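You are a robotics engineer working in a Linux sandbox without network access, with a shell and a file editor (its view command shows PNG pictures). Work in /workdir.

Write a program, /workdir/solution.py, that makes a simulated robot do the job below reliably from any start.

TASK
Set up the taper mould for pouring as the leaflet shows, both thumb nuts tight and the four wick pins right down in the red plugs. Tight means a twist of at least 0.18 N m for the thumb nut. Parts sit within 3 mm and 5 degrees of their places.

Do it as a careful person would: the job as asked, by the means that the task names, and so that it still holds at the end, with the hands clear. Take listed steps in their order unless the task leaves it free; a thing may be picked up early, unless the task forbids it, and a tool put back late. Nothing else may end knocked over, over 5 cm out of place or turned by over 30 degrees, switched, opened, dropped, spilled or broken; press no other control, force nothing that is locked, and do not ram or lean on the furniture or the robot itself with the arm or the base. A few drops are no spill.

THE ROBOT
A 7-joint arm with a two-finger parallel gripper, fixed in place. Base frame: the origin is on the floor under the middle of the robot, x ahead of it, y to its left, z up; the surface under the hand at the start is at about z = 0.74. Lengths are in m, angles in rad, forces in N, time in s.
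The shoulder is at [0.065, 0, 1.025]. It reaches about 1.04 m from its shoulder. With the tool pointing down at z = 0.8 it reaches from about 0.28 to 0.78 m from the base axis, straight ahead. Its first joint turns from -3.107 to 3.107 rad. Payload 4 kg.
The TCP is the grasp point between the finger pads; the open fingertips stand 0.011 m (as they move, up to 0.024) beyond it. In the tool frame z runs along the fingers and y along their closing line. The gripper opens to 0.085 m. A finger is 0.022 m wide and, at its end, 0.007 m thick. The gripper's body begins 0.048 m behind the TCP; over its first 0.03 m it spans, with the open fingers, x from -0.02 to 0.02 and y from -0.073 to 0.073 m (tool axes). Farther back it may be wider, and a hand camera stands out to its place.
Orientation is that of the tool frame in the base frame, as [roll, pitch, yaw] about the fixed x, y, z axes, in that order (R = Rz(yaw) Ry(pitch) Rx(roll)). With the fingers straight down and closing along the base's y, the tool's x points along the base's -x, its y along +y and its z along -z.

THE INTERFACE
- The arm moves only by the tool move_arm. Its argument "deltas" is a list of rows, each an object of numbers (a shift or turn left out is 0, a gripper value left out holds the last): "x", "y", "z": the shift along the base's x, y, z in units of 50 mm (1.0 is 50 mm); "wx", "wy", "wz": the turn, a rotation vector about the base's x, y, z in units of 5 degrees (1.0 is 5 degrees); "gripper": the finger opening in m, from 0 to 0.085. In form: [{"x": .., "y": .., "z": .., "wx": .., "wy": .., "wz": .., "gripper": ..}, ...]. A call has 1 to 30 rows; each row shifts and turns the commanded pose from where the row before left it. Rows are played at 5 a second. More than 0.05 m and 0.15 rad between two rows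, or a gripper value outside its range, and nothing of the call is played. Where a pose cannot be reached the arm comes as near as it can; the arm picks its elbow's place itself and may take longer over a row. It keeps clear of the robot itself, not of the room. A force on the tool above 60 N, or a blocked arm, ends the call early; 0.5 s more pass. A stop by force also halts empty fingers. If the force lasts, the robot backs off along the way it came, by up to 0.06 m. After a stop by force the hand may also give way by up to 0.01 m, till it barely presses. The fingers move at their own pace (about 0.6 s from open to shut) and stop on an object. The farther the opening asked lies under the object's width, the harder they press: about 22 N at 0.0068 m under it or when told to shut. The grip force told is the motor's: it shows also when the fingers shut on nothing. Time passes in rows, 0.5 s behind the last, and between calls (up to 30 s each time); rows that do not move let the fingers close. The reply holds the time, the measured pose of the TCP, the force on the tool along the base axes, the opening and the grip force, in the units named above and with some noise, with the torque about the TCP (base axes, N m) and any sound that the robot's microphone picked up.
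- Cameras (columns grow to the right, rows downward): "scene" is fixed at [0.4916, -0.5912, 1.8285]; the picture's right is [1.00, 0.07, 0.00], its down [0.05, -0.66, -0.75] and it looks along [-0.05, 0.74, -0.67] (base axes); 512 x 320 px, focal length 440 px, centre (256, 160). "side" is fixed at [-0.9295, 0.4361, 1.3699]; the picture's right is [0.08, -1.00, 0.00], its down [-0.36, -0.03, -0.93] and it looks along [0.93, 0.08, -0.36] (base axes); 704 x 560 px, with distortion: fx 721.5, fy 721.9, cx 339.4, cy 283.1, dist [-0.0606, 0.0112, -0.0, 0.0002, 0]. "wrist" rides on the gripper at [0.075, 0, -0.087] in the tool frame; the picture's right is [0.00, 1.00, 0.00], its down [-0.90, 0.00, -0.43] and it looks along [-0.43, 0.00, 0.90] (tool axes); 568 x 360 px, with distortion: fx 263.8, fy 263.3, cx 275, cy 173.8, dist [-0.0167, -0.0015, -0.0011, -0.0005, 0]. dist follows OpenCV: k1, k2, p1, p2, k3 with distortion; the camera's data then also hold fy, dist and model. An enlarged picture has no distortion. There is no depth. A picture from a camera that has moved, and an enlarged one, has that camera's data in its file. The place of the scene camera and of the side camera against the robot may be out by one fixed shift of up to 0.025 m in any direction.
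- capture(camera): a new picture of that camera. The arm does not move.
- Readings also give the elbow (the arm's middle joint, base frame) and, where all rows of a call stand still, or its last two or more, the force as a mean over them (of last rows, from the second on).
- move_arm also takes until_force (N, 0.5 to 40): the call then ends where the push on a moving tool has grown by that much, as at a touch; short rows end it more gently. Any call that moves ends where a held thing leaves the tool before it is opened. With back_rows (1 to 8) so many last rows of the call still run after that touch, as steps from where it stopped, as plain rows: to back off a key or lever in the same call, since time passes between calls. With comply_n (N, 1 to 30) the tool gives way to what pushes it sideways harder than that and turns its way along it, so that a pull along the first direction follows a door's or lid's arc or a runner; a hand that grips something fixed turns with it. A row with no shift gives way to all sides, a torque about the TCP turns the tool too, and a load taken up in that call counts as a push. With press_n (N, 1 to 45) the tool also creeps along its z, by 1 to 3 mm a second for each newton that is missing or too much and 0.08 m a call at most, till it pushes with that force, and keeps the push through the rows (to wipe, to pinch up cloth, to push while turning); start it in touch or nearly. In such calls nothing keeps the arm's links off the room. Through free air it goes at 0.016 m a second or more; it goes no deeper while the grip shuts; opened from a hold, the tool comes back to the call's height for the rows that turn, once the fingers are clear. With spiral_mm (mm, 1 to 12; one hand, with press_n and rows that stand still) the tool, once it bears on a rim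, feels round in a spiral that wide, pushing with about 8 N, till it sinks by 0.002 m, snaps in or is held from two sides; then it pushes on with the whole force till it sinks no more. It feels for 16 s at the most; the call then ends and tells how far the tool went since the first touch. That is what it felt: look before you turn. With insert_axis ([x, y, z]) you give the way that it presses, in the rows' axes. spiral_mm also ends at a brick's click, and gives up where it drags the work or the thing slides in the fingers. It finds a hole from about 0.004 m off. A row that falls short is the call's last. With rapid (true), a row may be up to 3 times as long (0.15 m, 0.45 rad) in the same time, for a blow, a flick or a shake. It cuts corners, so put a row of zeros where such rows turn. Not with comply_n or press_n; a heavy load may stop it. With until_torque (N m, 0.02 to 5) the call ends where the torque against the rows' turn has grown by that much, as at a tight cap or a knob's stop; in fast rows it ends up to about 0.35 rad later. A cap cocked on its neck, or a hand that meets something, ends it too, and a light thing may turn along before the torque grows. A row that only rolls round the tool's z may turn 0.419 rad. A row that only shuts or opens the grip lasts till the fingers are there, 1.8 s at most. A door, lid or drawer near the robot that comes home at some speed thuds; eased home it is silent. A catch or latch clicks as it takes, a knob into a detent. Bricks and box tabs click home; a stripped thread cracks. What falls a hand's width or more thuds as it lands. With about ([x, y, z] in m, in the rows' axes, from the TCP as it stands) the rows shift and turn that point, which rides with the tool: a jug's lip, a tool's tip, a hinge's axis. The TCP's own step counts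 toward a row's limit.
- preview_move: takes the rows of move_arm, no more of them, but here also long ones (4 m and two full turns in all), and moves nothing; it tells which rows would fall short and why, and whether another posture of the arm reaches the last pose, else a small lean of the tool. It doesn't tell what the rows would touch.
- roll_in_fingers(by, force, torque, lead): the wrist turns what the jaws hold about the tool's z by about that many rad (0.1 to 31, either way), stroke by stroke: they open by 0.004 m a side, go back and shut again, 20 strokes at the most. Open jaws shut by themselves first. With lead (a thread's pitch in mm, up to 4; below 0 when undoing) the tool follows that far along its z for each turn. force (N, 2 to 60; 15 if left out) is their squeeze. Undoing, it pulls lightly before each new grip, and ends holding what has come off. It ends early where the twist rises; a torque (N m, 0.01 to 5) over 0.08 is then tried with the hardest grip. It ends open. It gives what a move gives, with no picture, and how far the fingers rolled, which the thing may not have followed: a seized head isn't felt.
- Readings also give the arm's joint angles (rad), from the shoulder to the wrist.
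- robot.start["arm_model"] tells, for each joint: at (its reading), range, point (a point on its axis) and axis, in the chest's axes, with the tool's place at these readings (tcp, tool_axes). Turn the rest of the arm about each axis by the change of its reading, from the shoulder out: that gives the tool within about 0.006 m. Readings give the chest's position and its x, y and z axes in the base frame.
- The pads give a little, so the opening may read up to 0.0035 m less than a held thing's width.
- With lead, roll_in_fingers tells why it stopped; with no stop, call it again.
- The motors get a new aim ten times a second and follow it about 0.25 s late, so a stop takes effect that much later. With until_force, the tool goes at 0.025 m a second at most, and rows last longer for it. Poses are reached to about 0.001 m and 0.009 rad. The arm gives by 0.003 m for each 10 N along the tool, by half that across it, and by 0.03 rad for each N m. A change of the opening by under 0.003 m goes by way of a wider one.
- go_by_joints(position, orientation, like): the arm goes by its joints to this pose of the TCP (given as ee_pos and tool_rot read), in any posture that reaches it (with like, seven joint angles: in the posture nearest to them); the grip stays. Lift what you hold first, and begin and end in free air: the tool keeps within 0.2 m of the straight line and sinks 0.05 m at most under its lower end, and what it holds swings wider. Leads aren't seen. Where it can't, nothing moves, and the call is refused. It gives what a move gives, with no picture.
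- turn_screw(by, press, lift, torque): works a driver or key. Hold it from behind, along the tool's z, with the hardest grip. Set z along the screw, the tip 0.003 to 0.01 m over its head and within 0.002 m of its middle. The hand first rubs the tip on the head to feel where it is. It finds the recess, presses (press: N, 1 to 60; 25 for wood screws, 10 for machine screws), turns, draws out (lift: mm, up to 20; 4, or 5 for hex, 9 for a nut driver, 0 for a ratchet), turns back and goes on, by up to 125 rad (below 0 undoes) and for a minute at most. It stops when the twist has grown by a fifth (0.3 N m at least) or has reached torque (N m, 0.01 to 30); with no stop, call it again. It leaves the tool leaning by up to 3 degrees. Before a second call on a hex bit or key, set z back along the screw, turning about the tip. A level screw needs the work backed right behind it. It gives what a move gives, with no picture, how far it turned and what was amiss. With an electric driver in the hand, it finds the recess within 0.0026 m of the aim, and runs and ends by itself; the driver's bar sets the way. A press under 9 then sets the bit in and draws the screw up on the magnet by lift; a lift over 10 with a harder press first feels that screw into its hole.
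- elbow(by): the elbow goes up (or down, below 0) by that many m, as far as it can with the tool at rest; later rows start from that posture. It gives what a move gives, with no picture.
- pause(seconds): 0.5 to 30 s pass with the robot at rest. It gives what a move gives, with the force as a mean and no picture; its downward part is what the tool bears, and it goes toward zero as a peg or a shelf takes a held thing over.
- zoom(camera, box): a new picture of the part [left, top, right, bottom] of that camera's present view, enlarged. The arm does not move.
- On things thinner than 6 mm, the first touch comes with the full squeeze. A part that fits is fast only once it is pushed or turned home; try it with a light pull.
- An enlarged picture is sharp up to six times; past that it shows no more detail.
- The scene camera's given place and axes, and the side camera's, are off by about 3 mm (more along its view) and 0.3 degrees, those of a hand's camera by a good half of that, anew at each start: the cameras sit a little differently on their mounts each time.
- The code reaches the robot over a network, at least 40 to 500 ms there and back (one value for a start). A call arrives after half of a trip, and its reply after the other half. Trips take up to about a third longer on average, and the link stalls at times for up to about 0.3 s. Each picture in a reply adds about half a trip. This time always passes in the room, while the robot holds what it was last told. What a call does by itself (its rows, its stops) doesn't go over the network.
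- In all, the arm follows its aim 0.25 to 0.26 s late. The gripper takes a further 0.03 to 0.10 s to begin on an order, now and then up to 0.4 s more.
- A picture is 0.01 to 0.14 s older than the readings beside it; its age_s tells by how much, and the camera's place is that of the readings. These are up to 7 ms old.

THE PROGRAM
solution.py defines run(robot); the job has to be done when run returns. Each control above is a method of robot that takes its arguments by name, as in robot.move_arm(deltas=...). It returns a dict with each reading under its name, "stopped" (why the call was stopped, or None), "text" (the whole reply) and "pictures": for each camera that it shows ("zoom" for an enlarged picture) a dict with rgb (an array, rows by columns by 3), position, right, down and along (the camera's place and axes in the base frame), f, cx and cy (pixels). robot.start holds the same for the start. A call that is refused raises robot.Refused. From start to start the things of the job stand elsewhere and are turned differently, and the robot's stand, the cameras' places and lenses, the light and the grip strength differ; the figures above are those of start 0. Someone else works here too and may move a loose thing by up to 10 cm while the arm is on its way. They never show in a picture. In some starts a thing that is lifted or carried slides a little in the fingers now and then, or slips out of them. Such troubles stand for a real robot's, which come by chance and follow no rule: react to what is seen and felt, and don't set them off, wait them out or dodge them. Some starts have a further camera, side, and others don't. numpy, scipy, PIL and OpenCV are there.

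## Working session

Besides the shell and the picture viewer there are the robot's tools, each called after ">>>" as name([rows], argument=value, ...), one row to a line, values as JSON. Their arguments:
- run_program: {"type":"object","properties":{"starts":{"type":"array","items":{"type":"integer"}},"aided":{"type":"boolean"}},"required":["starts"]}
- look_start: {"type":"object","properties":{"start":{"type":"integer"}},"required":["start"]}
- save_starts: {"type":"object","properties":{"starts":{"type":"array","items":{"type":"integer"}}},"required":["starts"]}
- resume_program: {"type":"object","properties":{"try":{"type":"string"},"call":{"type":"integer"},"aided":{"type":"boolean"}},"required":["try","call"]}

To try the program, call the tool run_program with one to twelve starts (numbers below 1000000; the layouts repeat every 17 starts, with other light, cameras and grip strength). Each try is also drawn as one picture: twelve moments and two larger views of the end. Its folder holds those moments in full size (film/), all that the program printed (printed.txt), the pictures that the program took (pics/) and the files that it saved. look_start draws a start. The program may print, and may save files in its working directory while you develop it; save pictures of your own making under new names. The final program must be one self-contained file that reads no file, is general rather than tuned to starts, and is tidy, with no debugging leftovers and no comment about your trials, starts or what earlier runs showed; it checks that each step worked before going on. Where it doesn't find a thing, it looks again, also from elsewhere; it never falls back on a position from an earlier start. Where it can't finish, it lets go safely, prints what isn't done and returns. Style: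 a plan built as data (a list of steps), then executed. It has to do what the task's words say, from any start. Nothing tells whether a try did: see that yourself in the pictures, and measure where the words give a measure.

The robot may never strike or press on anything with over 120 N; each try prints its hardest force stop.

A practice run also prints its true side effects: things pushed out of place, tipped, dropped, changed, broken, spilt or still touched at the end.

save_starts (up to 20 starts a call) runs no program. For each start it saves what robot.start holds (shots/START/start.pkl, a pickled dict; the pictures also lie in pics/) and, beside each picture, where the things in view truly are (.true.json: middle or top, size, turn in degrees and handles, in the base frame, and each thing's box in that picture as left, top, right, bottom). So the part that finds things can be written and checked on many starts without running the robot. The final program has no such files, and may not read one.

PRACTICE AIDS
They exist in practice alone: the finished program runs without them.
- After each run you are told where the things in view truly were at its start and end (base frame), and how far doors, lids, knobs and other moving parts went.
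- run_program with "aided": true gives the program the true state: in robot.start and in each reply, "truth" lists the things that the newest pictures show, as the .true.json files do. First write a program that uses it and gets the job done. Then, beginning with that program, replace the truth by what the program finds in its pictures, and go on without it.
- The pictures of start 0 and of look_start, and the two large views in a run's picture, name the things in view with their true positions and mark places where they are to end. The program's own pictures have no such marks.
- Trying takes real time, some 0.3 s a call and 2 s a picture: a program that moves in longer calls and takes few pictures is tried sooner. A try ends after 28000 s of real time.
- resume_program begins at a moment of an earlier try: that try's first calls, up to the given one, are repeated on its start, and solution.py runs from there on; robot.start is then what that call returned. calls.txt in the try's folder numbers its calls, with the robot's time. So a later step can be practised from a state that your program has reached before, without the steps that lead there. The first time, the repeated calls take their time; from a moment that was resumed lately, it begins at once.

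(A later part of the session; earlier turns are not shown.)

```bash
cd /workdir; sed -n 1,300p src/h_job.py
```

```text
# ---------------------------------------------------------------------------------------------------
# The job
# ---------------------------------------------------------------------------------------------------

BEARINGS = np.arange(-57, 118, 13.4) * DEG
SNUG, TIGHT = 0.06, 0.27


class Setback(Exception):
    """Something went wrong that another look and another go may mend."""


class Unfinished(Exception):
    """The job cannot be taken further."""


def beside(point):
    """The bearings of the stations round a point."""
    return np.clip(bearing(point), BEARINGS[2], BEARINGS[-3]) + np.arange(-2, 3) * 13 * DEG


class Job:
    def __init__(self, robot):
        self.arm = Arm(robot)
        self.scene = None
        self.held = None
        self.hold = None
        self.source = None

    # Moving about

    def load(self):
        """The solids of the hand and of what it holds, in the tool frame."""
        solids = hand(round(self.arm.width + 2 * MM, 3))
        if self.held is None:
            return solids
        low, high = self.held.corners.min(0), self.held.corners.max(0)
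        return solids + [Solid(False, (low + high) / 2, (high - low) / 2)]

    def overhead(self, tool):
        return raised(tool, skin(self.load(), 0.05), OVERHEAD)

    def untangle(self):
        """Goes high up, and takes a fresh posture there."""
        self.rise(0.08)
        self.arm.go(raised(self.arm.tool, [(0, 0, 0)], OVERHEAD + 0.2))
        self.arm.untangle()

    def check_grip(self):
        if self.held is not None and self.arm.width < SHUT:
            name, self.held = self.held.kind.name, None
            raise Setback(f"the {name} has left the fingers")

    def head_for(self, tool, opening=None):
        """Goes over everything toward a pose in free air; tells if it got there."""
        if self.held is None and self.arm.tangled():
            self.untangle()
        obstacles = self.scene.obstacles() if self.scene else COLUMN
        self.arm.follow(way(self.arm.tool, tool, self.load(), obstacles, 0.03 if self.held else 0.044), opening)
        self.arm.lift_elbow()
        self.check_grip()
        return self.arm.near(tool, 6 * MM)

    def travel(self, tool, opening=None):
        """Goes over everything to a pose in free air, if need be from a fresh posture."""
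        if not self.head_for(tool, opening):
            self.untangle()
            if not self.head_for(tool, opening):
                raise Setback("the arm did not get there")

    def lower(self, tool, step=0.02):
        """Goes straight to a pose, ready to stop at a touch."""
        ran = self.arm.go(tool, step, until_force=6)
        self.check_grip()
        if not self.arm.near(tool, (9 if ran else 5) * MM):
            raise Setback("the hand met something on its way down")

    def rise(self, height):
        """Goes straight up as far as the arm reaches, and gives up a part that does not come."""
        arm = self.arm
        lift = next((lift for lift in np.arange(height, 0, -5 * MM) if in_reach(shifted(arm.tool, lift * Z))), 0)
        arm.shift(lift * Z, 0.015, until_force=20)
        self.check_grip()
        if self.held is not None and arm.reply["wrist_force"][2] < -15:
            name, self.held = self.held.kind.name, None
            arm.grip(self.hold.width + 8 * MM)
            raise Setback(f"the {name} is stuck")

    # Looking

    def past_load(self, view):
        return view.behind([(self.arm.tool @ self.held.place, self.held.kind.solids)] if self.held else [])

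    def picture_of(self, points, margin):
        return self.past_load(self.arm.picture_of(points, margin))

    def survey(self, angles, radius=0.5, height=1.24):
        """Pictures of the bench from stations on an arc round the shoulder."""
        arm, views = self.arm, []
        here = bearing(arm.tool[:3, 3])
        for angle in angles if abs(here - angles[0]) < abs(here - angles[-1]) else angles[::-1]:
            self.travel(station(angle, radius, height), None if self.held else FULL_OPENING)
            views += [self.past_load(arm.picture(box)) for box in ((0.035, 0, 0.635, 0.6), (0.265, 0, 0.865, 0.6))]
        return views

    def views_from(self, tools, points):
        views = []
        for tool in tools:
            self.head_for(tool, None if self.held else FULL_OPENING)
            views.append(self.picture_of(points, 0.08))
        return views

    def views_of_mould(self):
        """Pictures of the mould from all sides, and from close above it."""
        base = self.scene.base
        tools = [facing(base.middle + 0.03 * Z, bearing(base.middle) + heading * DEG, pitch * DEG, 0.35)
                 for heading, pitch in ((60, 17), (134, -40), (226, 17), (300, -40))]
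        for side in (90, -90):
            rotation = base.place[:3, :3] @ pointing(side * DEG)
            tools.append(pose(base.middle - 0.04 * rotation[:, 0], rotation))
        obstacles, tools = self.scene.obstacles(), filter(joints, map(self.overhead, tools))
        tools = [tool for tool in tools if clearance(tool, self.load(), obstacles) > 0.015]
        return self.views_from(tools, base.corners)

    def find_base(self, rounds):
        """Surveys the bench till the base shows, or the head that sits over it; returns its pose and the views."""
        topped = self.scene is not None and HEAD_SEAT in self.scene.seated
        kind, floor = (HEAD, HEAD_SEAT.home) if topped else (BASE, 0)
        views = []
        for angles, radius in rounds:
            views += self.survey(angles, radius)
            for place, quality in Chart(views, *WORKSPACE).find(kind, 1, floors=[floor])[:1]:
                if quality > 0.5:
                    return level(place), views
        raise Unfinished("the base is not to be seen")

    def begin(self):
        """Finds the base, learns from it how the camera sits, and finds everything else."""
        arm = self.arm
        arm.shift(max(0, 1.14 - arm.tool[2, 3]) * Z)
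        place, views = self.find_base([(BEARINGS, 0.5), (BEARINGS + 7 * DEG, 0.42)])
        self.scene = scene = Scene(place, views)
        arm.mount, place, quality = calibrate(BASE, place, scene.screened(self.views_of_mould()))
        if quality < 0.7:
            self.scene, arm.mount = None, np.eye(4)
            raise Setback("the base is not as it was seen")
        for view in views:
            view.camera = view.camera @ arm.mount
        scene.move_base(place)
        chart = scene.chart(views, *WORKSPACE)
        scene.spots = chart.clearings()
        self.take_stock(chart, undisturbed=True)
        self.search()

    def take_stock(self, chart, undisturbed=False):
        """Finds what is missing on a chart. Whatever may have fallen, or shows badly, gets a closer look."""
        scene, floors = self.scene, (0,) if undisturbed else (0, 18, 135)
        scene.fixtures = chart.fixtures(scene.fixtures)
        for kind in filter(scene.missing, MOVABLE):
            wanted = scene.missing(kind)
            looks = wanted + 2
            for place, quality in chart.find(kind, wanted, scene.middles(kind), floors):
                if scene.missing(kind) and looks and quality > 0.15 and scene.likely(Thing(kind, place)):
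                    if undisturbed and quality > 0.65 and lean(place) < 10 * DEG:
                        scene.loose.append(Thing(kind, place))
                    else:
                        self.study(Thing(kind, place))
                        looks -= 1

    def study(self, thing):
        """Looks from several sides at what may be a part, and notes how it lies if it is one."""
        scene, kind = self.scene, thing.kind
        points = np.vstack([thing.corners + shift for shift in 0.025 * circle(4)])
        views = self.views_from(viewpoints(points.mean(0), scene.obstacles(), 4), points)
        if views:
            radius = 0.06 + np.ptp(kind.corners, axis=0).max() / 2
            chart = Chart(scene.screened(views, thing), thing.middle, radius, quorum=0.7 * len(views))
            place, quality = chart.examine(kind, thing.place, lambda place: scene.likely(Thing(kind, place)))
            if quality > 0.64:
                scene.add(Thing(kind, place))

    def search(self, point=None):
        """Looks for missing things: round a point first, then all over the bench, then from elsewhere."""
        scene = self.scene
        rounds = [(BEARINGS, 0.5, 1.24, WORKSPACE), (BEARINGS + 7 * DEG, 0.58, 1.2, WORKSPACE)]
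        if point is not None:
            rounds.insert(0, (beside(point), 0.5, 1.24, (point, 0.33)))
        for angles, radius, height, area in rounds:
            if any(map(scene.missing, MOVABLE)):
                views = self.survey(angles, radius, height)
                scene.confirm(views)
                self.take_stock(scene.chart(views, *area))

    def inspect(self):
        """Measures the base anew and checks the seats that show; tells if they are filled as they were."""
        scene = self.scene
        for _ in range(3):
            views = self.views_of_mould()
            clear = scene.screened(views, scene.base)
            place, quality = fit(BASE, scene.base.place, clear, leeway(5, 0.01, 0.01, 2), 8 * MM)
            if quality > 0.55:
                break
            scene.move_base(self.find_base([(beside(scene.base.middle), 0.5), (BEARINGS, 0.45)])[0])
        else:
            raise Unfinished("the base cannot be measured")
        scene.move_base(place)
        before = set(scene.seated)
        for seat in reversed(SEATS):
            if not scene.covered(seat) and (seat in before or self.held is None and scene.missing(seat.kind)):
                scene.check_seat(seat, views)
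        return set(scene.seated) == before

    def check_mould(self):
        """Checks with one picture that the mould is where it was; if that does not show, inspects it."""
        scene = self.scene
        top = scene.seated.get(HEAD_SEAT, scene.base)
        views = scene.screened([self.picture_of(top.corners, 0.15)], top)
        place, quality = fit(top.kind, top.place, views, leeway(3, 0.01, 0.01, 1), 5 * MM)
        if quality < 0.5 or norm(carry(place, top.kind.corners) - top.corners, axis=1).max() > 2 * MM:
            self.look_over()

    def look_in_hand(self):
        """Measures how the held part sits in the fingers, wherever it has slid to; tells if that was seen."""
        arm, held = self.arm, self.held
        views = [arm.picture_of(carry(arm.tool, held.corners), 0.3).seen_from(arm.tool)]
        spread = np.array([3 * MM, 0.5 * MM, 3 * MM, 1 * DEG, 4 * DEG, 1 * DEG])
        guesses = [shifted(turned(held.place, angle * DEG * Y, 0.015 * Z), np.array([x, 0, z]) * MM)
                   for angle in both(8, 16, 26) for z in (0, 6, 12) for x in both(6)]
        place, quality = best_fit(held.kind, guesses, views, spread, 4 * MM, 0.6)
        if quality > 0.45:
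            held.place = place
        return quality > 0.45

    def check_seat(self, seat, home=False):
        """Makes sure with a picture that a part sits in its seat and, if asked, that it is right down."""
        scene, kind = self.scene, seat.kind
        corners = carry(scene.place_of(seat, seat.foot), skin(kind.solids[:1], 0.05))
        if not scene.check_seat(seat, [self.picture_of(corners, 0.5 if kind.round else 0.05)]):
            raise Setback(f"the {kind.name} does not sit as it should")
        if home and scene.seated[seat].place[2, 3] > BENCH + (seat.home + 2.5) * MM:
            raise Setback(f"the {kind.name} is not right down")

    # Handling

    def sight(self, thing, views, reach):
        """Adds a picture of a part to the views, and locates the part on them."""
        kind = thing.kind
        margin = 0.4 if kind in (PLUG, TUBE, NUT) else 0.1
        views += self.scene.screened([self.arm.picture_of(thing.corners, margin)], thing)
        thing.place = locate(thing, views, reach)
        _, quality = fit(kind, thing.place, views[-1:], leeway(1.5, 1, 1, 1), 2 * MM)
        if quality < 0.45 * min(1, 2 * visible(kind, thing.place, views[-1])):
            raise Setback(f"the {kind.name} is not as it was seen")

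    def take(self, thing, move):
        """Checks from overhead that a part is still there, grips it and lifts it. A grip that fails is shunned."""
        scene = self.scene
        thing.place = move.pick.tool @ inverse(move.hold.tool)
        above = self.overhead(shifted(move.pick.tool, 0.04 * Z))
        lookouts = viewpoints(thing.middle, scene.obstacles(thing), 1) if lean(above) < 160 * DEG else []
        self.head_for((lookouts or [above])[0], move.pick.opening)
        if not scene.confirm([self.arm.picture((0.15, 0, 0.85, 0.7))]):
            raise Setback("something has been moved")
        scene.loose.remove(thing)
        try:
            self.grip(thing, move, above)
        except Setback:
            scene.shunned.append(carry(move.pick.tool, [(0.09, 0, -0.1)]))
            raise
        shift = scene.from_under(thing, self.arm.tool)
        if shift.any():
            self.rise(0.012)
            self.arm.shift(shift, 5 * MM, until_force=8)
        self.rise(0.05)

    def grip(self, thing, move, above):
        """Locates a part from overhead and from close by, and shuts the fingers on it."""
        arm, hold, views = self.arm, move.hold, []
        self.sight(thing, views, 6 * MM)
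        if not arm.near(above, 6 * MM):
            self.travel(above)
        self.lower(lifted(thing.place @ hold.tool, hand_corners(hold.width), thing.corners[:, 2].max() + 0.025))
        self.sight(thing, views, 3 * MM)
        tool = lifted(thing.place @ hold.tool, hand_corners(hold.width), FLOOR)
        self.lower(tool, 0.01)
        arm.settle(tool, 0.8 * MM)
        if hold.width < 5 * MM:  # a shank squeezes out from between the very tips
            arm.shift(-4 * MM * Z, 2 * MM, until_force=3)
        arm.grip(0)
        if not max(SHUT, hold.width - 5 * MM) < arm.width < hold.width + 2.5 * MM:
            arm.grip(move.pick.opening)
            raise Setback(f"the fingers did not close on the {thing.kind.name}")
        self.held, self.hold, self.source = Thing(thing.kind, inverse(arm.tool) @ thing.place), hold, thing.place

    def let_go(self):
        """Opens the fingers and draws the hand back; returns the part where it was left."""
        thing = Thing(self.held.kind, self.arm.tool @ self.held.place)
        self.arm.grip(self.hold.width + 8 * MM)
        self.held = None
        self.rise(0.045)
```

```bash
cd /workdir; sed -n 301,600p src/h_job.py
```

```text
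        return thing

    def set_down(self, place):
        """Lowers the held part on a clearing till it bears, and lets it go."""
        self.travel(self.overhead(place @ inverse(self.held.place)))
        if self.held.kind is not PIN:
            self.look_in_hand()
        tool = place @ inverse(self.held.place)
        self.travel(self.overhead(tool))
        self.arm.go(shifted(tool, -5 * MM * Z), 0.01, until_force=5)
        self.check_grip()
        self.scene.loose.append(self.let_go())

    def put_away(self):
        """Sets the held part down on a clearing, or else where it was taken from."""
        kind, obstacles = self.held.kind, self.scene.obstacles()
        here, hold = Thing(kind, self.arm.tool @ self.held.place), self.hold._replace(tool=inverse(self.held.place))
        places = (place for rest in ([LYING, LEANING] if kind is PIN else [UPRIGHT, LYING])
                  for place in self.scene.clearings(here, rest))
        drops = (stance(kind, place, hold, obstacles).tool for place in places)
        self.set_down(next((tool @ self.held.place for tool in drops if tool is not None), self.source))

    def stage(self, thing):
        """Moves a part to a clearing where it is handier; tells if it could."""
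        move = self.scene.staging(thing)
        if move:
            self.take(thing, move)
            self.set_down(move.drop.tool @ inverse(move.hold.tool))
        return bool(move)

    def drag(self, thing):
        """Slides a part that cannot be gripped a little way with the shut fingertips; tells if it could."""
        arm, scene, obstacles = self.arm, self.scene, self.scene.obstacles(thing)
        options = [(k > 0, slide, point) for slide in scene.ways_out(thing)[:14]
                   for k, point in enumerate(contacts(thing, slide))]
        for on_top, slide, point in sorted(options, key=lambda option: option[0]):
            tool = fingertips_on(point, thing, obstacles, slide)
            if tool is not None:
                break
        else:
            return False
        self.travel(self.overhead(tool), 0)
        scene.loose.remove(thing)
        if not arm.go(shifted(tool, -5 * MM * on_top * Z), 0.01, until_force=3):
            arm.shift(-1.5 * MM * Z)
        arm.shift(slide, 4 * MM, until_force=10)
        self.rise(0.04)
        self.study(Thing(thing.kind, shifted(thing.place, slide * 0.8)))
        self.search(thing.middle)
        return True

    def rearrange(self, things):
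        """Moves one of some parts to a clearing, or else a neighbour that hems it in, or else slides it free."""
        scene = self.scene
        if not any(map(self.stage, itertools.chain(things, scene.hemming(things)))) and not any(map(self.drag, things)):
            if not scene.shunned:
                raise Unfinished(f"the {things[0].kind.name} cannot be gripped")
            scene.shunned.clear()

    def fetch(self, seat):
        """Clears a seat, and takes up the part that is handiest for it."""
        scene, kind = self.scene, seat.kind
        for _ in range(8):
            goal = Thing(kind, scene.place_of(seat, seat.foot))
            parts = [thing for thing in scene.loose if thing.kind is kind]
            if not parts:
                raise Unfinished(f"no further {kind.name} is to be seen")
            strays = scene.strays(goal)
            moves = {part: scene.transfer(part.place, seat, scene.obstacles(part)) for part in parts}
            thing = min(parts, key=lambda part: moves[part].cost - 100 * (part in strays))
            if moves[thing].hold and all(stray is thing for stray in strays):
                return self.take(thing, moves[thing])
            self.rearrange(strays or parts)
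        raise Unfinished(f"no {kind.name} can be made ready")

    def seating(self, seat):
        """The tool pose that has the held part in a seat, were it held as planned."""
        place, obstacles = self.scene.place_of(seat, seat.foot), self.scene.obstacles()
        tool = stance(seat.kind, place, self.hold, obstacles, seat.depth + 0.01).tool
        if tool is None:
            raise Setback(f"the {seat.kind.name} cannot be brought to its seat")
        return tool

    def approach(self, seat):
        """Brings the held part near its seat and checks on the mould; returns the place that the part is to take."""
        above = from_polar(*polar(self.seating(seat))[:4], 0, 0)
        aside = 0 if seat.kind.round else 0.1 * self.scene.base.place[:3, 1]  # a bar would hide the mould
        self.travel(self.overhead(min(shifted(above, aside), shifted(above, -aside),
                                      key=lambda tool: abs(polar(tool)[1] - 0.4))))
        self.check_mould()
        return self.seating(seat) @ inverse(self.hold.tool)

    def tool_for(self, place):
        """The tool pose that has the held part at a place, as it now sits in the fingers."""
        tool = place @ inverse(self.held.place)
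        if not joints(tool) or clearance(tool, hand(self.hold.width + 8 * MM), self.scene.obstacles()) < -1 * MM:
            raise Setback(f"the {self.held.kind.name} sits badly in the fingers")
        return tool

    def height_over(self, place):
        self.check_grip()
        return (self.arm.tool @ self.held.place)[2, 3] - place[2, 3]

    def set_in(self, seat, place):
        """Lowers the held part into its seat by feel; tells if it got there."""
        arm, clear = self.arm, seat.depth + 6 * MM
        if not self.look_in_hand():
            raise Setback(f"the {seat.kind.name} is not to be seen in the fingers")
        self.travel(self.overhead(self.tool_for(place)))
        self.lower(shifted(self.tool_for(place), clear * Z))
        for _ in range(3):
            if not self.look_in_hand():
                break
            tool = self.tool_for(place)
            arm.settle(tool, 0.6 * MM, self.held.corners)
            bears = not arm.go(shifted(tool, -7 * MM * Z), 2.5 * MM, until_force=5)
            if self.height_over(place) > 2.5 * MM:
                arm.feel_in()
            if self.height_over(place) < 2.5 * MM and bears:
                return True
            arm.shift((clear - self.height_over(place)) * Z, 0.01, until_force=20)
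        return False

    def aim_pin(self, seat, place):
        """Measures the held pin's tip against the plain top of the guide; returns its place under the hole, or None."""
        arm, held, guide = self.arm, self.held, self.scene.seated[GUIDE_SEAT]
        hole, plain = np.array([(seat.x, 0, 8), (math.copysign(46, seat.x), 0, 8)]) * MM
        backdrop = carry(guide.place, plain)
        for _ in range(4):
            sight = place[:3, :3] @ carry(inverse(held.place), LENS[:3, 3])
            self.lower(pose(backdrop + sight / sight[2] * 0.013, place[:3, :3]) @ inverse(held.place))
            view = arm.picture_of(backdrop + 0.04 * circle(8), 0.1)
            before, seen = held.place, up_to_tip(held.place, view.seen_from(arm.tool))
            if seen is None:
                break
            held.place = seen
            if norm(seen[:3, 3] - before[:3, 3]) < 1.5 * MM:
                views = self.scene.screened([self.past_load(view)], guide)
                top, quality = fit(GUIDE, guide.place, views, leeway(1.5, 0.01, 0.01, 0.2), 2.5 * MM)
                return shifted(place, (carry(top if quality > 0.5 else guide.place, hole) - place[:3, 3]) * (X + Y))
        return None

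    def thread(self, seat, place):
        """Lowers the held pin through its hole in the guide and far down its tube; tells if it got there."""
        arm, held = self.arm, self.held
        self.travel(self.overhead(shifted(self.tool_for(place), seat.depth * Z)))
        for _ in range(3):
            place = self.aim_pin(seat, place)
            if place is None:
                break
            tool = self.tool_for(place)
            self.lower(shifted(tool, (seat.depth + 8 * MM) * Z), 0.01)
            arm.settle(tool, 0.6 * MM, held.corners)
            arm.go(tool, 3 * MM, until_force=5)
            left = self.height_over(place)
            if left < 0.03:
                return True
            # A pin that meets the guide early has slid out of the fingers by that much.
            held.place = shifted(held.place, -max(0, left - seat.depth - 1 * MM) * held.place[:3, 2])
            arm.shift((seat.depth + 0.018 - self.height_over(place)) * Z, 0.01, until_force=20)
        return False

    # The steps

    def place(self, seat):
        """Fetches a part and sets it in its seat."""
        if seat in self.scene.seated:
            return
        self.fetch(seat)
        put_in = self.thread if seat.kind is PIN else self.set_in
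        if not any(put_in(seat, self.approach(seat)) for _ in range(2)):
            raise Setback(f"the {seat.kind.name} does not go in")
        self.let_go()
        self.check_seat(seat)
        self.scene.shunned.clear()

    def hover(self, seat, aim):
        """Goes over a seated part to work on it; returns the pose that `aim` finds for it among the obstacles."""
        def go_over():
            part = self.scene.seated[seat]
            tool = aim(part, self.scene.obstacles(part))
            if tool is None:
                raise Unfinished(f"there is no room to work on the {seat.kind.name}")
            self.travel(self.overhead(shifted(tool, 0.03 * Z)), 0.04)
            return tool

        go_over()
        self.check_mould()
        return go_over()

    def screw(self, seat, turns, twist=None):
        """Turns a nut down by so many turns, or within them till it takes a twist."""
        arm = self.arm
        tool = self.hover(seat, lambda nut, around: stance(NUT, nut.place, KNURL, around, 0.02, True).tool)
        self.lower(tool, 0.01)
        arm.settle(tool, 0.5 * MM)
        taken = arm.roll(turns, twist or SNUG)
        self.rise(0.045)
        self.check_seat(seat, home=bool(twist))
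        if twist and not taken:
            raise Setback("the nut did not take the twist")

    def press(self, seat):
        """Pushes a pin right down with the shut fingertips."""
        arm, top = self.arm, PIN.corners[:, 2].max() * Z
        tool = self.hover(seat, lambda pin, around: fingertips_on(carry(pin.place, top), pin, around))
        arm.grip(0)
        self.lower(shifted(tool, 0.01 * Z))
        arm.settle(tool, 0.8 * MM)
        bears = not arm.go(shifted(tool, -0.02 * Z), 2 * MM, until_force=14)
        proud = arm.tool[2, 3] - tool[2, 3] + self.scene.seated[seat].place[2, 3] - BENCH - seat.home * MM
        self.rise(0.045)
        arm.grip(0.04)
        self.check_seat(seat)
        if not bears or proud > 2.5 * MM:
            raise Setback("the pin is not right down")

    def look_over(self, _=None):
        if not self.inspect():
            raise Setback("the mould has been disturbed")

    def recover(self):
        """Gets the hand free and empty, and takes stock."""
        point = self.arm.tool[:3, 3]
        self.rise(0.05)
        if self.held is not None:
            self.put_away()
        self.inspect()
        self.search(point)

    def leave(self):
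        """Sets down what is held and takes the open hand up and away."""
        self.rise(0.05)
        if self.held is not None:
            self.put_away()
        self.travel(station(bearing(self.arm.tool[:3, 3]), 0.45, 1.24), FULL_OPENING)


Step = namedtuple("Step", "words action seat details", defaults=((),))
PLAN = [
    *(Step(f"plug {k} in its socket", Job.place, seat) for k, seat in enumerate(PLUGS, 1)),
    *(Step(f"tube {k} on its plug", Job.place, seat) for k, seat in enumerate(TUBES, 1)),
    Step("pouring head on the tubes", Job.place, HEAD_SEAT),
    Step("pin guide on the head", Job.place, GUIDE_SEAT),
    # One nut tightened alone would tip the head over the outer tube, so both come down before either pulls.
    Step("thumb nut 1 on its stud", Job.place, NUTS[0]),
    Step("thumb nut 1 run down", Job.screw, NUTS[0], (5,)),
    Step("thumb nut 2 on its stud", Job.place, NUTS[1]),
    Step("thumb nut 2 snug", Job.screw, NUTS[1], (8, SNUG)),
    Step("thumb nut 1 snug", Job.screw, NUTS[0], (3, SNUG)),
    Step("thumb nut 2 tight", Job.screw, NUTS[1], (3, TIGHT)),
    Step("thumb nut 1 tight", Job.screw, NUTS[0], (3, TIGHT)),
    Step("thumb nut 2 still tight", Job.screw, NUTS[1], (3, TIGHT)),
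    *(Step(f"wick pin {k} {words}", action, seat) for k, seat in enumerate(PINS, 1)
      for words, action in (("through the guide", Job.place), ("right down in its plug", Job.press))),
    Step("the whole mould looked over", Job.look_over, HEAD_SEAT),
]


def work(job, done):
    """Takes the steps in their order. After a setback, those whose part has left its seat are taken again."""
    setbacks, upset = 0, False
    while len(done) < len(PLAN):
        step = next(step for step in PLAN if step not in done)
        try:
            if job.scene is None:
                job.begin()
            elif upset:
                job.recover()
                done -= {each for each in done if each.seat not in job.scene.seated}
            else:
                step.action(job, step.seat, *step.details)
                done.add(step)
            upset = False
        except (Setback, job.arm.robot.Refused) as setback:
            print(f"{step.words}: {setback}")
            setbacks, upset = setbacks + 1, True
            if setbacks > 18:
                raise Unfinished("too much has gone wrong") from setback


def run(robot):
    job, done = Job(robot), set()
    try:
        work(job, done)
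    except Unfinished as reason:
        print(f"Stopping: {reason}")
    try:
        job.leave()
    except (Setback, Unfinished, robot.Refused) as reason:
        print(f"While leaving: {reason}")
    for step in PLAN:
        if step not in done:
            print(f"Not done: {step.words}")
```

```bash
cd /workdir; cat src/c_vision.py src/d_finder.py
```

```text
# ---------------------------------------------------------------------------------------------------
# Pictures and the fitting of edge models
# ---------------------------------------------------------------------------------------------------


class View:
    """An undistorted picture with its camera's pose."""

    def __init__(self, picture):
        axes = np.column_stack([picture["right"], picture["down"], picture["along"]])
        self.camera = pose(picture["position"], Rotation.from_matrix(axes).as_matrix())
        self.focal, self.centre = picture["f"], np.array([picture["cx"], picture["cy"]]) - 0.5
        self.rgb = np.ascontiguousarray(picture["rgb"], np.uint8)
        self.size = np.array(self.rgb.shape[1::-1])
        self.log = np.log(cv2.GaussianBlur(self.rgb.astype(np.float32), (0, 0), 0.7) + 4)
        self.up, self.screens = Z, []

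    @property
    def eye(self):
        return self.camera[:3, 3]

    def seen_from(self, frame):
        """The same picture with its camera and screens given in another frame."""
        view = copy.copy(self)
        view.camera, view.up = inverse(frame) @ self.camera, self.up @ frame[:3, :3]
        view.screens = [(inverse(frame) @ place, solids) for place, solids in self.screens]
        return view

    def behind(self, screens):
        """The same picture with further things that hide parts of it."""
        view = copy.copy(self)
        view.screens = self.screens + screens
        return view

    def project(self, points):
        local = carry(inverse(self.camera), points)
        return self.centre + self.focal * local[..., :2] / np.maximum(local[..., 2:], 1e-3)

    def on_level(self, pixels, height):
        """The points at a height that show at these pixels."""
        flat = (np.asarray(pixels, float) - self.centre) / self.focal
        rays = np.concatenate([flat, np.ones_like(flat[..., :1])], -1) @ self.camera[:3, :3].T
        return self.eye + rays * (height - self.eye[2]) / np.minimum(rays[..., 2:], -1e-3)

    def frames(self, points, border=3):
        pixels = self.project(points)
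        return ((pixels >= border) & (pixels < self.size - 1 - border)).all(-1)

    def shows(self, points, border=3):
        """Which points are in the picture and not behind a screen, such as a finger."""
        shown, rays = self.frames(points, border), unit(points - self.eye)
        for place, solids in self.screens:
            box, back = bounds(solids), inverse(place)
            toward = carry(place, box.centre) - self.eye
            outside = toward @ toward - box.half @ box.half
            near = shown & (rays @ toward > (math.sqrt(outside) if outside > 0 else -1))
            if near.any():
                shown[near] = first_hit(solids, carry(back, self.eye), carry(back, points[near])) > 0.995
        return shown

    def pixel_size(self, point):
        return abs(carry(inverse(self.camera), point)[2]) / self.focal


def sample(image, pixels):
    pixels = pixels.astype(np.float32)
    values = cv2.remap(image, pixels[..., 0], pixels[..., 1], cv2.INTER_LINEAR, borderMode=cv2.BORDER_REPLICATE)
    return values.astype(np.float32)


def silhouette(solids, eye, step):
    """Points on the silhouette of solids, with the edge's direction and the way outward at each."""
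    points, along = [], []
    for solid in solids:
        if solid.round:
            radius, height = solid.half[0], solid.half[2]
            rim = circle(max(16, math.ceil(2 * math.pi * radius / step)))
            points += [solid.centre + rim * radius + side * height * Z for side in (-1, 1)]
            along += [np.cross(Z, rim)] * 2
            toward = (eye - solid.centre) * (X + Y)
            angle = math.acos(min(1, radius / max(norm(toward), 1e-9)))
            lines = [(turn(side * angle * Z) @ unit(toward) * radius, height * Z) for side in (-1, 1)]
        else:
            lines = [(np.roll([0, a, b], k) * solid.half, np.eye(3)[k] * solid.half)
                     for k in range(3) for a in (-1, 1) for b in (-1, 1)]
        for middle, reach in lines:
            points.append(solid.centre + spaced(middle - reach, middle + reach, step)[1:-1])
            along.append(np.tile(unit(reach), (len(points[-1]), 1)))
    points, along = np.vstack(points), np.vstack(along)
    aside = unit(np.cross(along, points - eye))
    left, right = (np.isfinite(first_hit(solids, eye, points + side * 0.2 * MM * aside)) for side in (1, -1))
    edge = left != right
    return points[edge], along[edge], np.where(left[:, None], -aside, aside)[edge]


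def model_edges(kind, place, view):
    """A part's visible edges in its own frame: points, directions, ways outward, tones and weights."""
    eye, upright = carry(inverse(place), view.eye), abs(view.up @ place[:3, 2]) > 0.85
    groups = [(*silhouette(outline.solids, eye, kind.step), outline) for outline in kind.outlines]
    groups += [(loop.points, loop.along, np.cross(loop.along, Z), loop) for loop in kind.loops
               if unit(eye - loop.points[0])[2] * loop.facing > 0.25 and (upright or not loop.mirror)]
    edges = [(points, along, outward, np.tile(TONES[look.tone], (len(points), 1)), np.full(len(points), look.weight))
             for points, along, outward, look in groups]
    edges = [np.concatenate(column) for column in zip(*edges)]
    if not kind.round:  # only a bar's short ends tell where it is along its length
        edges[4] = edges[4] * np.where(np.abs(edges[1][:, 1]) > 0.9999, 2.5, 1)
    free = first_hit(kind.solids, eye, edges[0]) > 1 - 3 * MM / norm(eye - kind.middle)
    return [column[free] for column in edges]


Match = namedtuple("Match", "points pixels normals offsets weights expected")


def match_edges(kind, place, view, reach):
    """Looks across each model edge, up to `reach` pixels away, for the edge in the picture."""
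    edges = model_edges(kind, place, view)
    shown = view.shows(carry(place, edges[0] + 0.5 * MM * edges[2]))
    points, along, outward, tones, weights = (column[shown] for column in edges)
    if len(points) == 0:
        return Match(points, np.zeros((0, 2)), np.zeros((0, 2)), weights, weights, 0.0)
    pixels, ahead, outside = (view.project(carry(place, points + 0.1 * MM * way)) for way in (0, along, outward))
    tangents = unit(ahead - pixels)
    normals = tangents[:, ::-1] * (1, -1)
    normals *= np.sign(((outside - pixels) * normals).sum(1))[:, None]

    def across(image, steps):
        line = pixels[:, None] + steps[..., None] * normals[:, None]
        return sum(sample(image, line + side * tangents[:, None]) for side in (-1, 0, 1)) / 3

    steps = np.arange(-math.ceil(reach) - 1.5, math.ceil(reach) + 2)
    profile = across(view.log, steps[None])
    change, steps = profile[:, :-3] - profile[:, 3:], steps[:-3] + 1.5
    drop = np.where(tones.any(1)[:, None], (change * tones[:, None]).sum(-1), 0.8 * norm(change, axis=-1))
    peaks = (drop >= ndimage.maximum_filter1d(drop, 3, axis=1)) * np.minimum(drop, 0.7)
    best = (peaks * (1 - 0.4 * (steps / steps[-1]) ** 2)).argmax(1)
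    found = (peaks[np.arange(len(best)), best] > 0.12) & (np.abs(steps[best]) < steps[-1])

    # The share of the inner colour in the pixels across an edge places it to a fraction of a pixel.
    offsets, half = steps[best], np.clip(1.2 * MM / view.pixel_size(place[:3, 3]), 1.3, 2.5)
    for _ in range(2):
        colours = across(view.rgb, offsets[:, None] + np.linspace(-half, half, 9))
        span = colours[:, :1] - colours[:, -1:]
        share = ((colours - colours[:, -1:]) * span).sum(-1) / ((span ** 2).sum(-1) + 1e-6)
        offsets = offsets + (np.clip(share, 0, 1).sum(1) - 4.5) * half / 4
    targets = pixels + offsets[:, None] * normals
    return Match(*(column[found] for column in (points, targets, normals, offsets, weights)), weights.sum())


def misfits(matches, place, views):
    return np.concatenate([((view.project(carry(place, match.points)) - match.pixels) * match.normals).sum(1)
                           for match, view in zip(matches, views)])


def solve(residual, matches, start, scale):
    """Robust Gauss-Newton steps for unknowns that each have a standard normal prior."""
    x, basis = start.copy(), np.eye(len(start))
    weights = np.concatenate([match.weights for match in matches])
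    for _ in range(2):
        errors = residual(x)
        slopes = np.stack([(residual(x + 1e-3 * e) - errors) / 1e-3 for e in basis], 1)
        weighted = slopes.T * weights / (1 + (errors / scale) ** 2) ** 2 / scale ** 2
        x -= np.linalg.solve(weighted @ slopes + basis, weighted @ errors + x)
    return x


def agreement(kind, place, views):
    """The share of a part's expected edges that the pictures show where they should be."""
    good = expected = 0
    for view in views:
        slack = max(1.1, 0.6 * MM / view.pixel_size(carry(place, kind.middle)))
        match = match_edges(kind, place, view, slack + 1)
        good, expected = good + match.weights[np.abs(match.offsets) < slack].sum(), expected + match.expected
    return good / max(expected, 18)


def visible(kind, place, view):
    """The share of a part's edges that a picture would show."""
    points, *_, weights = model_edges(kind, place, view)
    return weights[view.shows(carry(place, points))].sum() / max(weights.sum(), 1)


def leeway(shift, rise, tilt, spin):
    """How far a guess may be off, in mm and degrees."""
    return np.array([shift * MM, shift * MM, rise * MM, tilt * DEG, tilt * DEG, spin * DEG])


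def fit(kind, guess, views, spread, reach):
    """Refines a pose on pictures; returns it with its agreement.

    `spread` is the guess's leeway, and `reach` how far from the guess edges are looked for.
    """
    pivot = carry(guess, kind.middle)
    views = [view for view in views if view.frames(carry(guess, kind.corners)).any()]
    if not views:
        return guess, 0.0

    def placed(x):
        return shifted(turned(guess, x[3:] * spread[3:], pivot), x[:3] * spread[:3])

    x, pixels = np.zeros(6), max(3.0, reach / min(view.pixel_size(pivot) for view in views))
    for window in np.geomspace(pixels, 2.5, round(1.5 * math.log2(pixels / 2.5)) + 3):
        matches = [match_edges(kind, placed(x), view, window) for view in views]
        if sum(len(match.points) for match in matches) < 8:
            return guess, 0.0
        x = solve(lambda y: misfits(matches, placed(y), views), matches, x, 0.45 * window)
    return placed(x), agreement(kind, placed(x), views)


def best_fit(kind, guesses, views, spread, reach, enough=1):
    """The best fit from some guesses, which are tried in turn till one agrees well enough."""
    best = (None, -1)
    for guess in guesses:
        best = max(best, fit(kind, guess, views, spread, reach), key=lambda trial: trial[1])
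        if best[1] >= enough:
            break
    return best


def calibrate(kind, guess, views):
    """Finds how the camera sits on its mount, and a flat part's pose, from views on all sides of it."""
    spread = np.array([3 * MM] * 3 + [0.4 * DEG] * 3 + [10 * MM, 10 * MM, 0.3 * MM, 2 * DEG])

    def unpack(x):
        x = x * spread
        mount, copies = pose(x[:3], turn(x[3:6])), [copy.copy(view) for view in views]
        for view in copies:
            view.camera = view.camera @ mount
        return mount, shifted(turned(guess, x[9] * Z, guess[:3, 3]), x[6:9]), copies

    x = np.zeros(10)
    for window in (12, 8, 5, 3, 2, 2):
        _, place, copies = unpack(x)
        matches = [match_edges(kind, place, view, window) for view in copies]
        x = solve(lambda y: misfits(matches, *unpack(y)[1:]), matches, x, 0.4 * window)
    mount, place, copies = unpack(x)
    return mount, place, agreement(kind, place, copies)


# ---------------------------------------------------------------------------------------------------
# Finding things: patches of colour on level planes give guesses, which the edge models then test
# ---------------------------------------------------------------------------------------------------

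WOOD = np.array([0.38, 0.42])

# Colours by log(red / green), log(green / blue) and log brightness against the bench's wood.
COLOURS = {
    "wood": lambda warm, yellow, light: (abs(warm - 0.4) < 0.2) & (abs(yellow - 0.42) < 0.2),
    "foreign": lambda *tint: ~COLOURS["wood"](*tint),
    "red": lambda warm, yellow, light: (warm > 0.7) & (yellow < 0.45),
    "green": lambda warm, yellow, light: (warm < -0.25) & (yellow > 0.1),
    "blue": lambda warm, yellow, light: (warm < -0.08) & (yellow < -0.17),
    "gold": lambda warm, yellow, light: (yellow - 0.5 * warm > 0.5) & (warm > 0.05),
    "white": lambda warm, yellow, light: (abs(warm) < 0.2) & (abs(yellow) < 0.17) & (light > -0.5),
    "black": lambda warm, yellow, light: (light < -0.95) & (warm > -0.35) & (yellow > -0.35),
    "beech": lambda warm, yellow, light: (abs(warm - 0.11) < 0.11) & (abs(yellow - 0.33) < 0.17),
}

# A thing shows as a patch of colour at a height in mm. The patch may be a ring with a `wall`, or the rim
# of a mass that is at least `bulk` wide. `rests` are the poses that the thing may have over its patch;
# a fallen pin has none, as its shank shows how it lies.
Sign = namedtuple("Sign", "colour height patch rests spread wall bulk", defaults=(math.inf, 0))


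def resting(height, about=X, degrees=0, at=(0, 0, 0), turns=1):
    """The poses of a part that is turned over by some degrees, with a point of it at a height in mm."""
    rotations = [turn(2 * math.pi * k / turns * Z) @ turn(degrees * DEG * about) for k in range(turns)]
    return [pose((height * Z - rotation @ at) * MM, rotation) for rotation in rotations]


RACK_FLOOR = 6.5
FLAT, LOOSE = leeway(8, 1.5, 1, 4), leeway(8, 10, 12, 20)
SIGNS = {
    LEAFLET: [Sign("foreign", 10, block(215, 20, 1), resting(25, X, 60, (0, 29, 0), 2), leeway(50, 2, 1, 3),
                   bulk=0.11)],
    BASE: [Sign("blue", 15, block(135, 40, 1), [pose(x * MM * X) for x in both(15, 30, 45)], FLAT)],
    HEAD: [Sign("green", 18, block(132, 24, 1), resting(0) + resting(24, X, 180), leeway(8, 4, 3, 4)),
           Sign("green", 35, block(132, 14, 1), resting(24, X, 90, (0, 0, 12), 2), leeway(8, 4, 3, 4))],
    GUIDE: [Sign("white", 17, block(132, 10, 1), resting(12) + resting(0), leeway(8, 5, 4, 4))],
    PLUG: [Sign("red", 14, drum(15, 1), resting(0) + resting(24, X, 180), FLAT),
           Sign("red", 16, drum(15, 1), resting(14.4, Y, 90, (0, 0, 10), 8), leeway(5, 2, 6, 25))],
    NUT: [Sign("gold", 12, drum(13, 1), resting(0) + resting(14, X, 180), FLAT),
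          Sign("gold", 16, drum(12, 1), resting(13, Y, 90, (0, 0, 9), 8), leeway(5, 2, 3, 25))],
    TUBE: [Sign("white", top, drum(13.2, 1), resting(top - 90), leeway(6, 4, 1, 1), 3.4 * MM) for top in (90, 100)]
    + [Sign("white", 25, block(42, 10, 1), resting(13, Y, 90, (0, 0, 45)) + resting(35, Y, 60, (0, 0, 45), 2), LOOSE)],
    PIN: [Sign("black", 132, drum(7, 1), resting(RACK_FLOOR), leeway(6, 2, 1, 1)),
          Sign("black", 7, drum(8, 1), None, leeway(4, 3, 3, 3))],
}

# The heights in mm of what a fallen thing may lie on: the bench, things on it, and the top of the mould.
FLOORS = (*range(0, 43, 6), 118, 126, 134, 142, 154)


def tints(view):
    return view.log[..., 0] - view.log[..., 1], view.log[..., 1] - view.log[..., 2], view.log.max(-1)


def within(polygon, point):
    """How far inside a level polygon a point lies."""
    return cv2.pointPolygonTest(polygon, (float(point[0]), float(point[1])), True)


def apart(kind, place, middles):
    return all(norm(carry(place, kind.middle) - middle) > 0.85 * kind.width for middle in middles)


def thin_lines(knob, ways, views):
    """How plainly the pictures show a thin line along each of some ways from a knob, and how much of it is in view."""
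    points = knob + ways[:, None] * np.linspace(0.1, 0.97, 12)[:, None] * PIN.middle[2]
    total, count = np.zeros((2, len(ways)))
    for view in views:
        if view.frames(points).any():
            aside = 3 * MM * unit(np.cross(ways[:, None], points - view.eye))
            left, middle, right = (sample(view.log, view.project(points + side * aside)) for side in (-1, 0, 1))
            ridge = norm([middle - left, middle - right], axis=-1).min(0) - norm(left - right, axis=-1) / 2
            shown = view.shows(points)
            total, count = total + (np.clip(ridge / 0.25, 0, 1) * shown).sum(1), count + shown.sum(1)
    return total, count


def along_shank(knob, views):
    """The pose of a pin with its knob at a point, turned to where the pictures show its shank."""
    length = PIN.middle[2]
    ways = np.vstack([circle(180) * math.cos(slope) + math.sin(slope) * Z for slope in np.arange(-87, 45, 3) * DEG])
    ways = ways[knob[2] + length * ways[:, 2] > BENCH - 5 * MM]
    total, count = thin_lines(knob, ways, views)
    way = ways[(total / (count + 12)).argmax()]
    return pose(knob + length * way, turn(swing(Z, -way)))


def rated(kind, place, quality, views):
    """A fit's pose and its agreement. A pin is judged by its shank as well, as any dark spot may pass for a knob."""
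    if kind is not PIN:
        return place, quality
    total, count = thin_lines(carry(place, PIN.middle), -place[None, :3, 2], views)
    return place, quality + min(0.15, 0.6 * (total[0] - 0.3 * count[0]) / (count[0] + 8))


def up_to_tip(place, view):
    """A held pin's pose, swung about its knob till its tip is where a picture shows the shank to end; or None.

    Pose and view are in the tool frame, where the pin can swing about y alone.
    """
    knob = carry(place, PIN.middle)
    shank = place[:3, 3] - knob
    arc = np.stack([turn(angle * DEG * Y) @ shank for angle in np.arange(-14, 14, 0.15)])
    tips = knob + arc + np.arange(-5, 5.1, 0.25)[:, None, None] * MM * Y
    left, right, *inside = (sample(view.log, view.project(tips + y * MM * Y)) for y in (-2.6, 2.6, -0.8, 0, 0.8))
    ridge = norm([inside - left, inside - right], axis=-1).min(0).mean(0)
    plain = (norm(left - right, axis=-1) < 0.3) & view.frames(tips)
    scores = np.cumsum(plain * (np.minimum(ridge, 0.3) - 0.15), axis=1).max(0)
    end = scores.argmax()
    if scores[end] < 1:
        return None
    side = (plain * np.minimum(ridge, 1))[:, max(0, end - 40):end].sum(1).argmax()
    return turned(place, swing(shank, tips[side, end] - knob), knob)


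class Chart:
    """Pictures laid out on level planes over a part of the bench. A `quorum` of them should show each place."""

    def __init__(self, views, centre, radius, bench=None, quorum=0.5):
        self.views, self.bench, self.quorum = views, bench, quorum
        self.low, self.span = np.array(centre[:2]) - radius, 2 * radius
        colours = [np.stack(tints(view), -1)[::4, ::4].reshape(-1, 3) for view in views]
        woods = [each[COLOURS["wood"](*each.T)] for each in colours]
        usual = np.median(np.vstack(woods + [[*WOOD, 5.2]]), axis=0)
        self.casts = [(*usual[:2] - WOOD, np.median(wood[:, 2]) if len(wood) > 1000 else usual[2]) for wood in woods]

    def points(self, height, cell):
        steps = np.arange(round(self.span / cell)) * cell
        x, y = np.meshgrid(self.low[0] + steps, self.low[1] + steps)
        return np.stack([x, y, np.full_like(x, height)], -1)

    def share(self, colour, height, cell):
        """For each cell of a level plane, the share of the pictures that show a colour there."""
        count = round(self.span / cell)
        total, seen = np.zeros((2, count, count), np.float32)
        coarse = self.points(height, 6 * MM)
        square = np.float32([(0, 0), (1, 0), (0, 1), (1, 1)])
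        for view, cast in zip(self.views, self.casts):
            shown = view.shows(coarse)
            if shown.any():
                mask = COLOURS[colour](*(tint - shift for tint, shift in zip(tints(view), cast))).astype(np.float32)
                mask = cv2.GaussianBlur(mask, (0, 0), max(0.3, 0.4 * cell / view.pixel_size(coarse[shown][0])))
                cells = (view.on_level(square * 200, height)[:, :2] - self.low) / cell
                mapping = cv2.getPerspectiveTransform(square * 200, cells.astype(np.float32))
                weight = cv2.warpAffine(shown.astype(np.float32), np.eye(2, 3) * 6 * MM / cell, (count, count))
                total += cv2.warpPerspective(mask, mapping, (count, count)) * weight
                seen += weight
        return total / np.maximum(seen, self.quorum)

    def bench_under(self, point):
        """The outline of the bench that a point stands on."""
        points = self.points(BENCH, 5 * MM)[..., :2]
        labels, _ = ndimage.label(ndimage.binary_opening(self.share("wood", BENCH, 5 * MM) > 0.6, iterations=3))
        near = labels[(norm(points - point[:2], axis=-1) < 0.2) & (labels > 0)]
        return cv2.convexHull(points[np.isin(labels, near)].astype(np.float32))

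    def fixtures(self, known):
        """Points on the beech racks and rests, with the known ones that the chart doesn't show.

        The wide ones stand high, the slim ones low.
        """
        inside = ((known[:, :2] > self.low + 0.02) & (known[:, :2] < self.low + self.span - 0.02)).all(1)
        hidden = known[~inside | (sum(view.shows(known) for view in self.views) < 3)]
        cell = 4 * MM
        points, beech = self.points(BENCH, cell), self.share("beech", BENCH + 15 * MM, cell) > 0.6
        beech = ndimage.binary_opening(beech) & (ndimage.uniform_filter(self.share("wood", BENCH, cell), 40) > 0.3)
        wide = ndimage.binary_opening(ndimage.binary_closing(beech, iterations=3), np.ones((6, 6)))
        return np.vstack([hidden, points[beech] + 10 * MM * Z, *(points[wide] + z * MM * Z for z in (23, 36))])

    def clearings(self):
        """Points on the bench with bare wood round them."""
        cell = 5 * MM
        points, bare = self.points(BENCH, cell), self.share("wood", BENCH, cell) > 0.6
        room = ndimage.distance_transform_edt(bare) * cell
        return [point for point in points[::4, ::4][room[::4, ::4] > 0.02] if within(self.bench, point) > 0.02]

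    def patches(self, sign, floor, taken):
        """The scores and frames of the places on a floor where a sign's patch shows, away from some points."""
        length, width, _ = sign.patch.half
        cell = np.clip(min(width / 3, sign.wall / 2.5), 1.3 * MM, 5 * MM)
        share = self.share(sign.colour, BENCH + (floor + sign.height) * MM, cell)
        if sign.bulk:
            core = ndimage.distance_transform_edt(ndimage.uniform_filter(share, 5) > 0.3) * cell > sign.bulk / 2
            share *= ndimage.distance_transform_edt(~core) * cell < 0.7 * sign.bulk
        margin = np.clip(width / 2, 3 * MM, 8 * MM)
        steps = np.arange(-math.ceil((length + margin) / cell), math.ceil((length + margin) / cell) + 1) * cell
        grid = np.stack([*np.meshgrid(steps, steps), np.zeros((len(steps),) * 2)], -1)
        angles = [0.0] if sign.patch.round else np.arange(0, math.pi, min(10 * DEG, 0.6 * width / length))
        best, heading = np.zeros((2, *share.shape), np.float32)
        for angle in angles:
            depth = distance([sign.patch._replace(half=np.array([length, width, 1]))], grid @ turn(angle * Z))
            inside = (depth < 0) & (depth > -sign.wall)
            around = ~inside & (depth < margin)
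            score = cv2.filter2D(share, -1, inside / inside.sum() - around / around.sum())
            heading[score > best] = angle
            best = np.maximum(best, score)
        peaks = np.argwhere((best > 0.3) & (best == ndimage.maximum_filter(best, round(2 * width / cell) + 1)))
        found = []
        for peak in sorted(map(tuple, peaks), key=lambda peak: -best[peak]):
            spot = self.low + np.array(peak[::-1]) * cell
            if (self.bench is None or within(self.bench, spot) > 0) and all(norm(spot - t[:2]) > width for t in taken):
                found.append((best[peak], pose((*spot, BENCH + floor * MM), turn(heading[peak] * Z))))
        return found

    def guesses(self, sign, frame):
        if sign.rests is None:
            return [along_shank(carry(frame, sign.height * MM * Z), self.views)]
        return [frame @ rest for rest in sign.rests]

    def find(self, kind, wanted, taken=(), floors=(0,)):
        """Poses with their agreements, the best first, for things of a kind that are not at the taken points."""
        trials, found = [], []
        for floor, sign in itertools.product(floors, SIGNS[kind]):
            for _, frame in self.patches(sign, floor, taken)[:wanted + 3]:
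                reach = 2 * sign.spread[0] / 3 + 2 * MM
                fits = [rated(kind, *fit(kind, guess, self.views, sign.spread, reach), self.views)
                        for guess in self.guesses(sign, frame)]
                trials.append(max(fits, key=lambda trial: trial[1] + 0.1 * (lean(trial[0]) < 10 * DEG)))
            found = []
            for place, quality in sorted(trials, key=lambda trial: -trial[1]):
                if apart(kind, place, [*taken, *(carry(other, kind.middle) for other, _ in found)]):
                    found.append((place, quality))
            if sum(quality > 0.7 for _, quality in found) >= wanted:
                break
        return found

    def examine(self, kind, guess, likely):
        """The best `likely` pose, with its agreement, for a thing near a guess that may lie anyhow and on anything."""
        def starts():
            yield [guess]
            for sign in SIGNS[kind]:
                patches = [patch for floor in FLOORS for patch in self.patches(sign, floor, ())[:1]]
                for _, frame in sorted(patches, key=lambda patch: -patch[0])[:2]:
                    yield self.guesses(sign, frame)

        best = (None, 0.0)
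        for guesses in starts():
            place, quality = best_fit(kind, guesses, self.views, LOOSE, 9 * MM)
            tipped = [turned(place, angle * DEG * axis, carry(place, kind.middle))
                      for angle in (0, 12, 30) for axis in circle(4 if angle else 1) @ place[:3, :3].T]
            for trial in (place, quality), best_fit(kind, tipped, self.views, LOOSE, 7 * MM, 0.8):
                place, quality = rated(kind, *trial, self.views)
                shown = sum(visible(kind, place, view) > 0.4 for view in self.views)
                if quality > best[1] and shown >= 2 and likely(place):
                    best = (place, quality)
            if best[1] > 0.8:
                break
        return best
```

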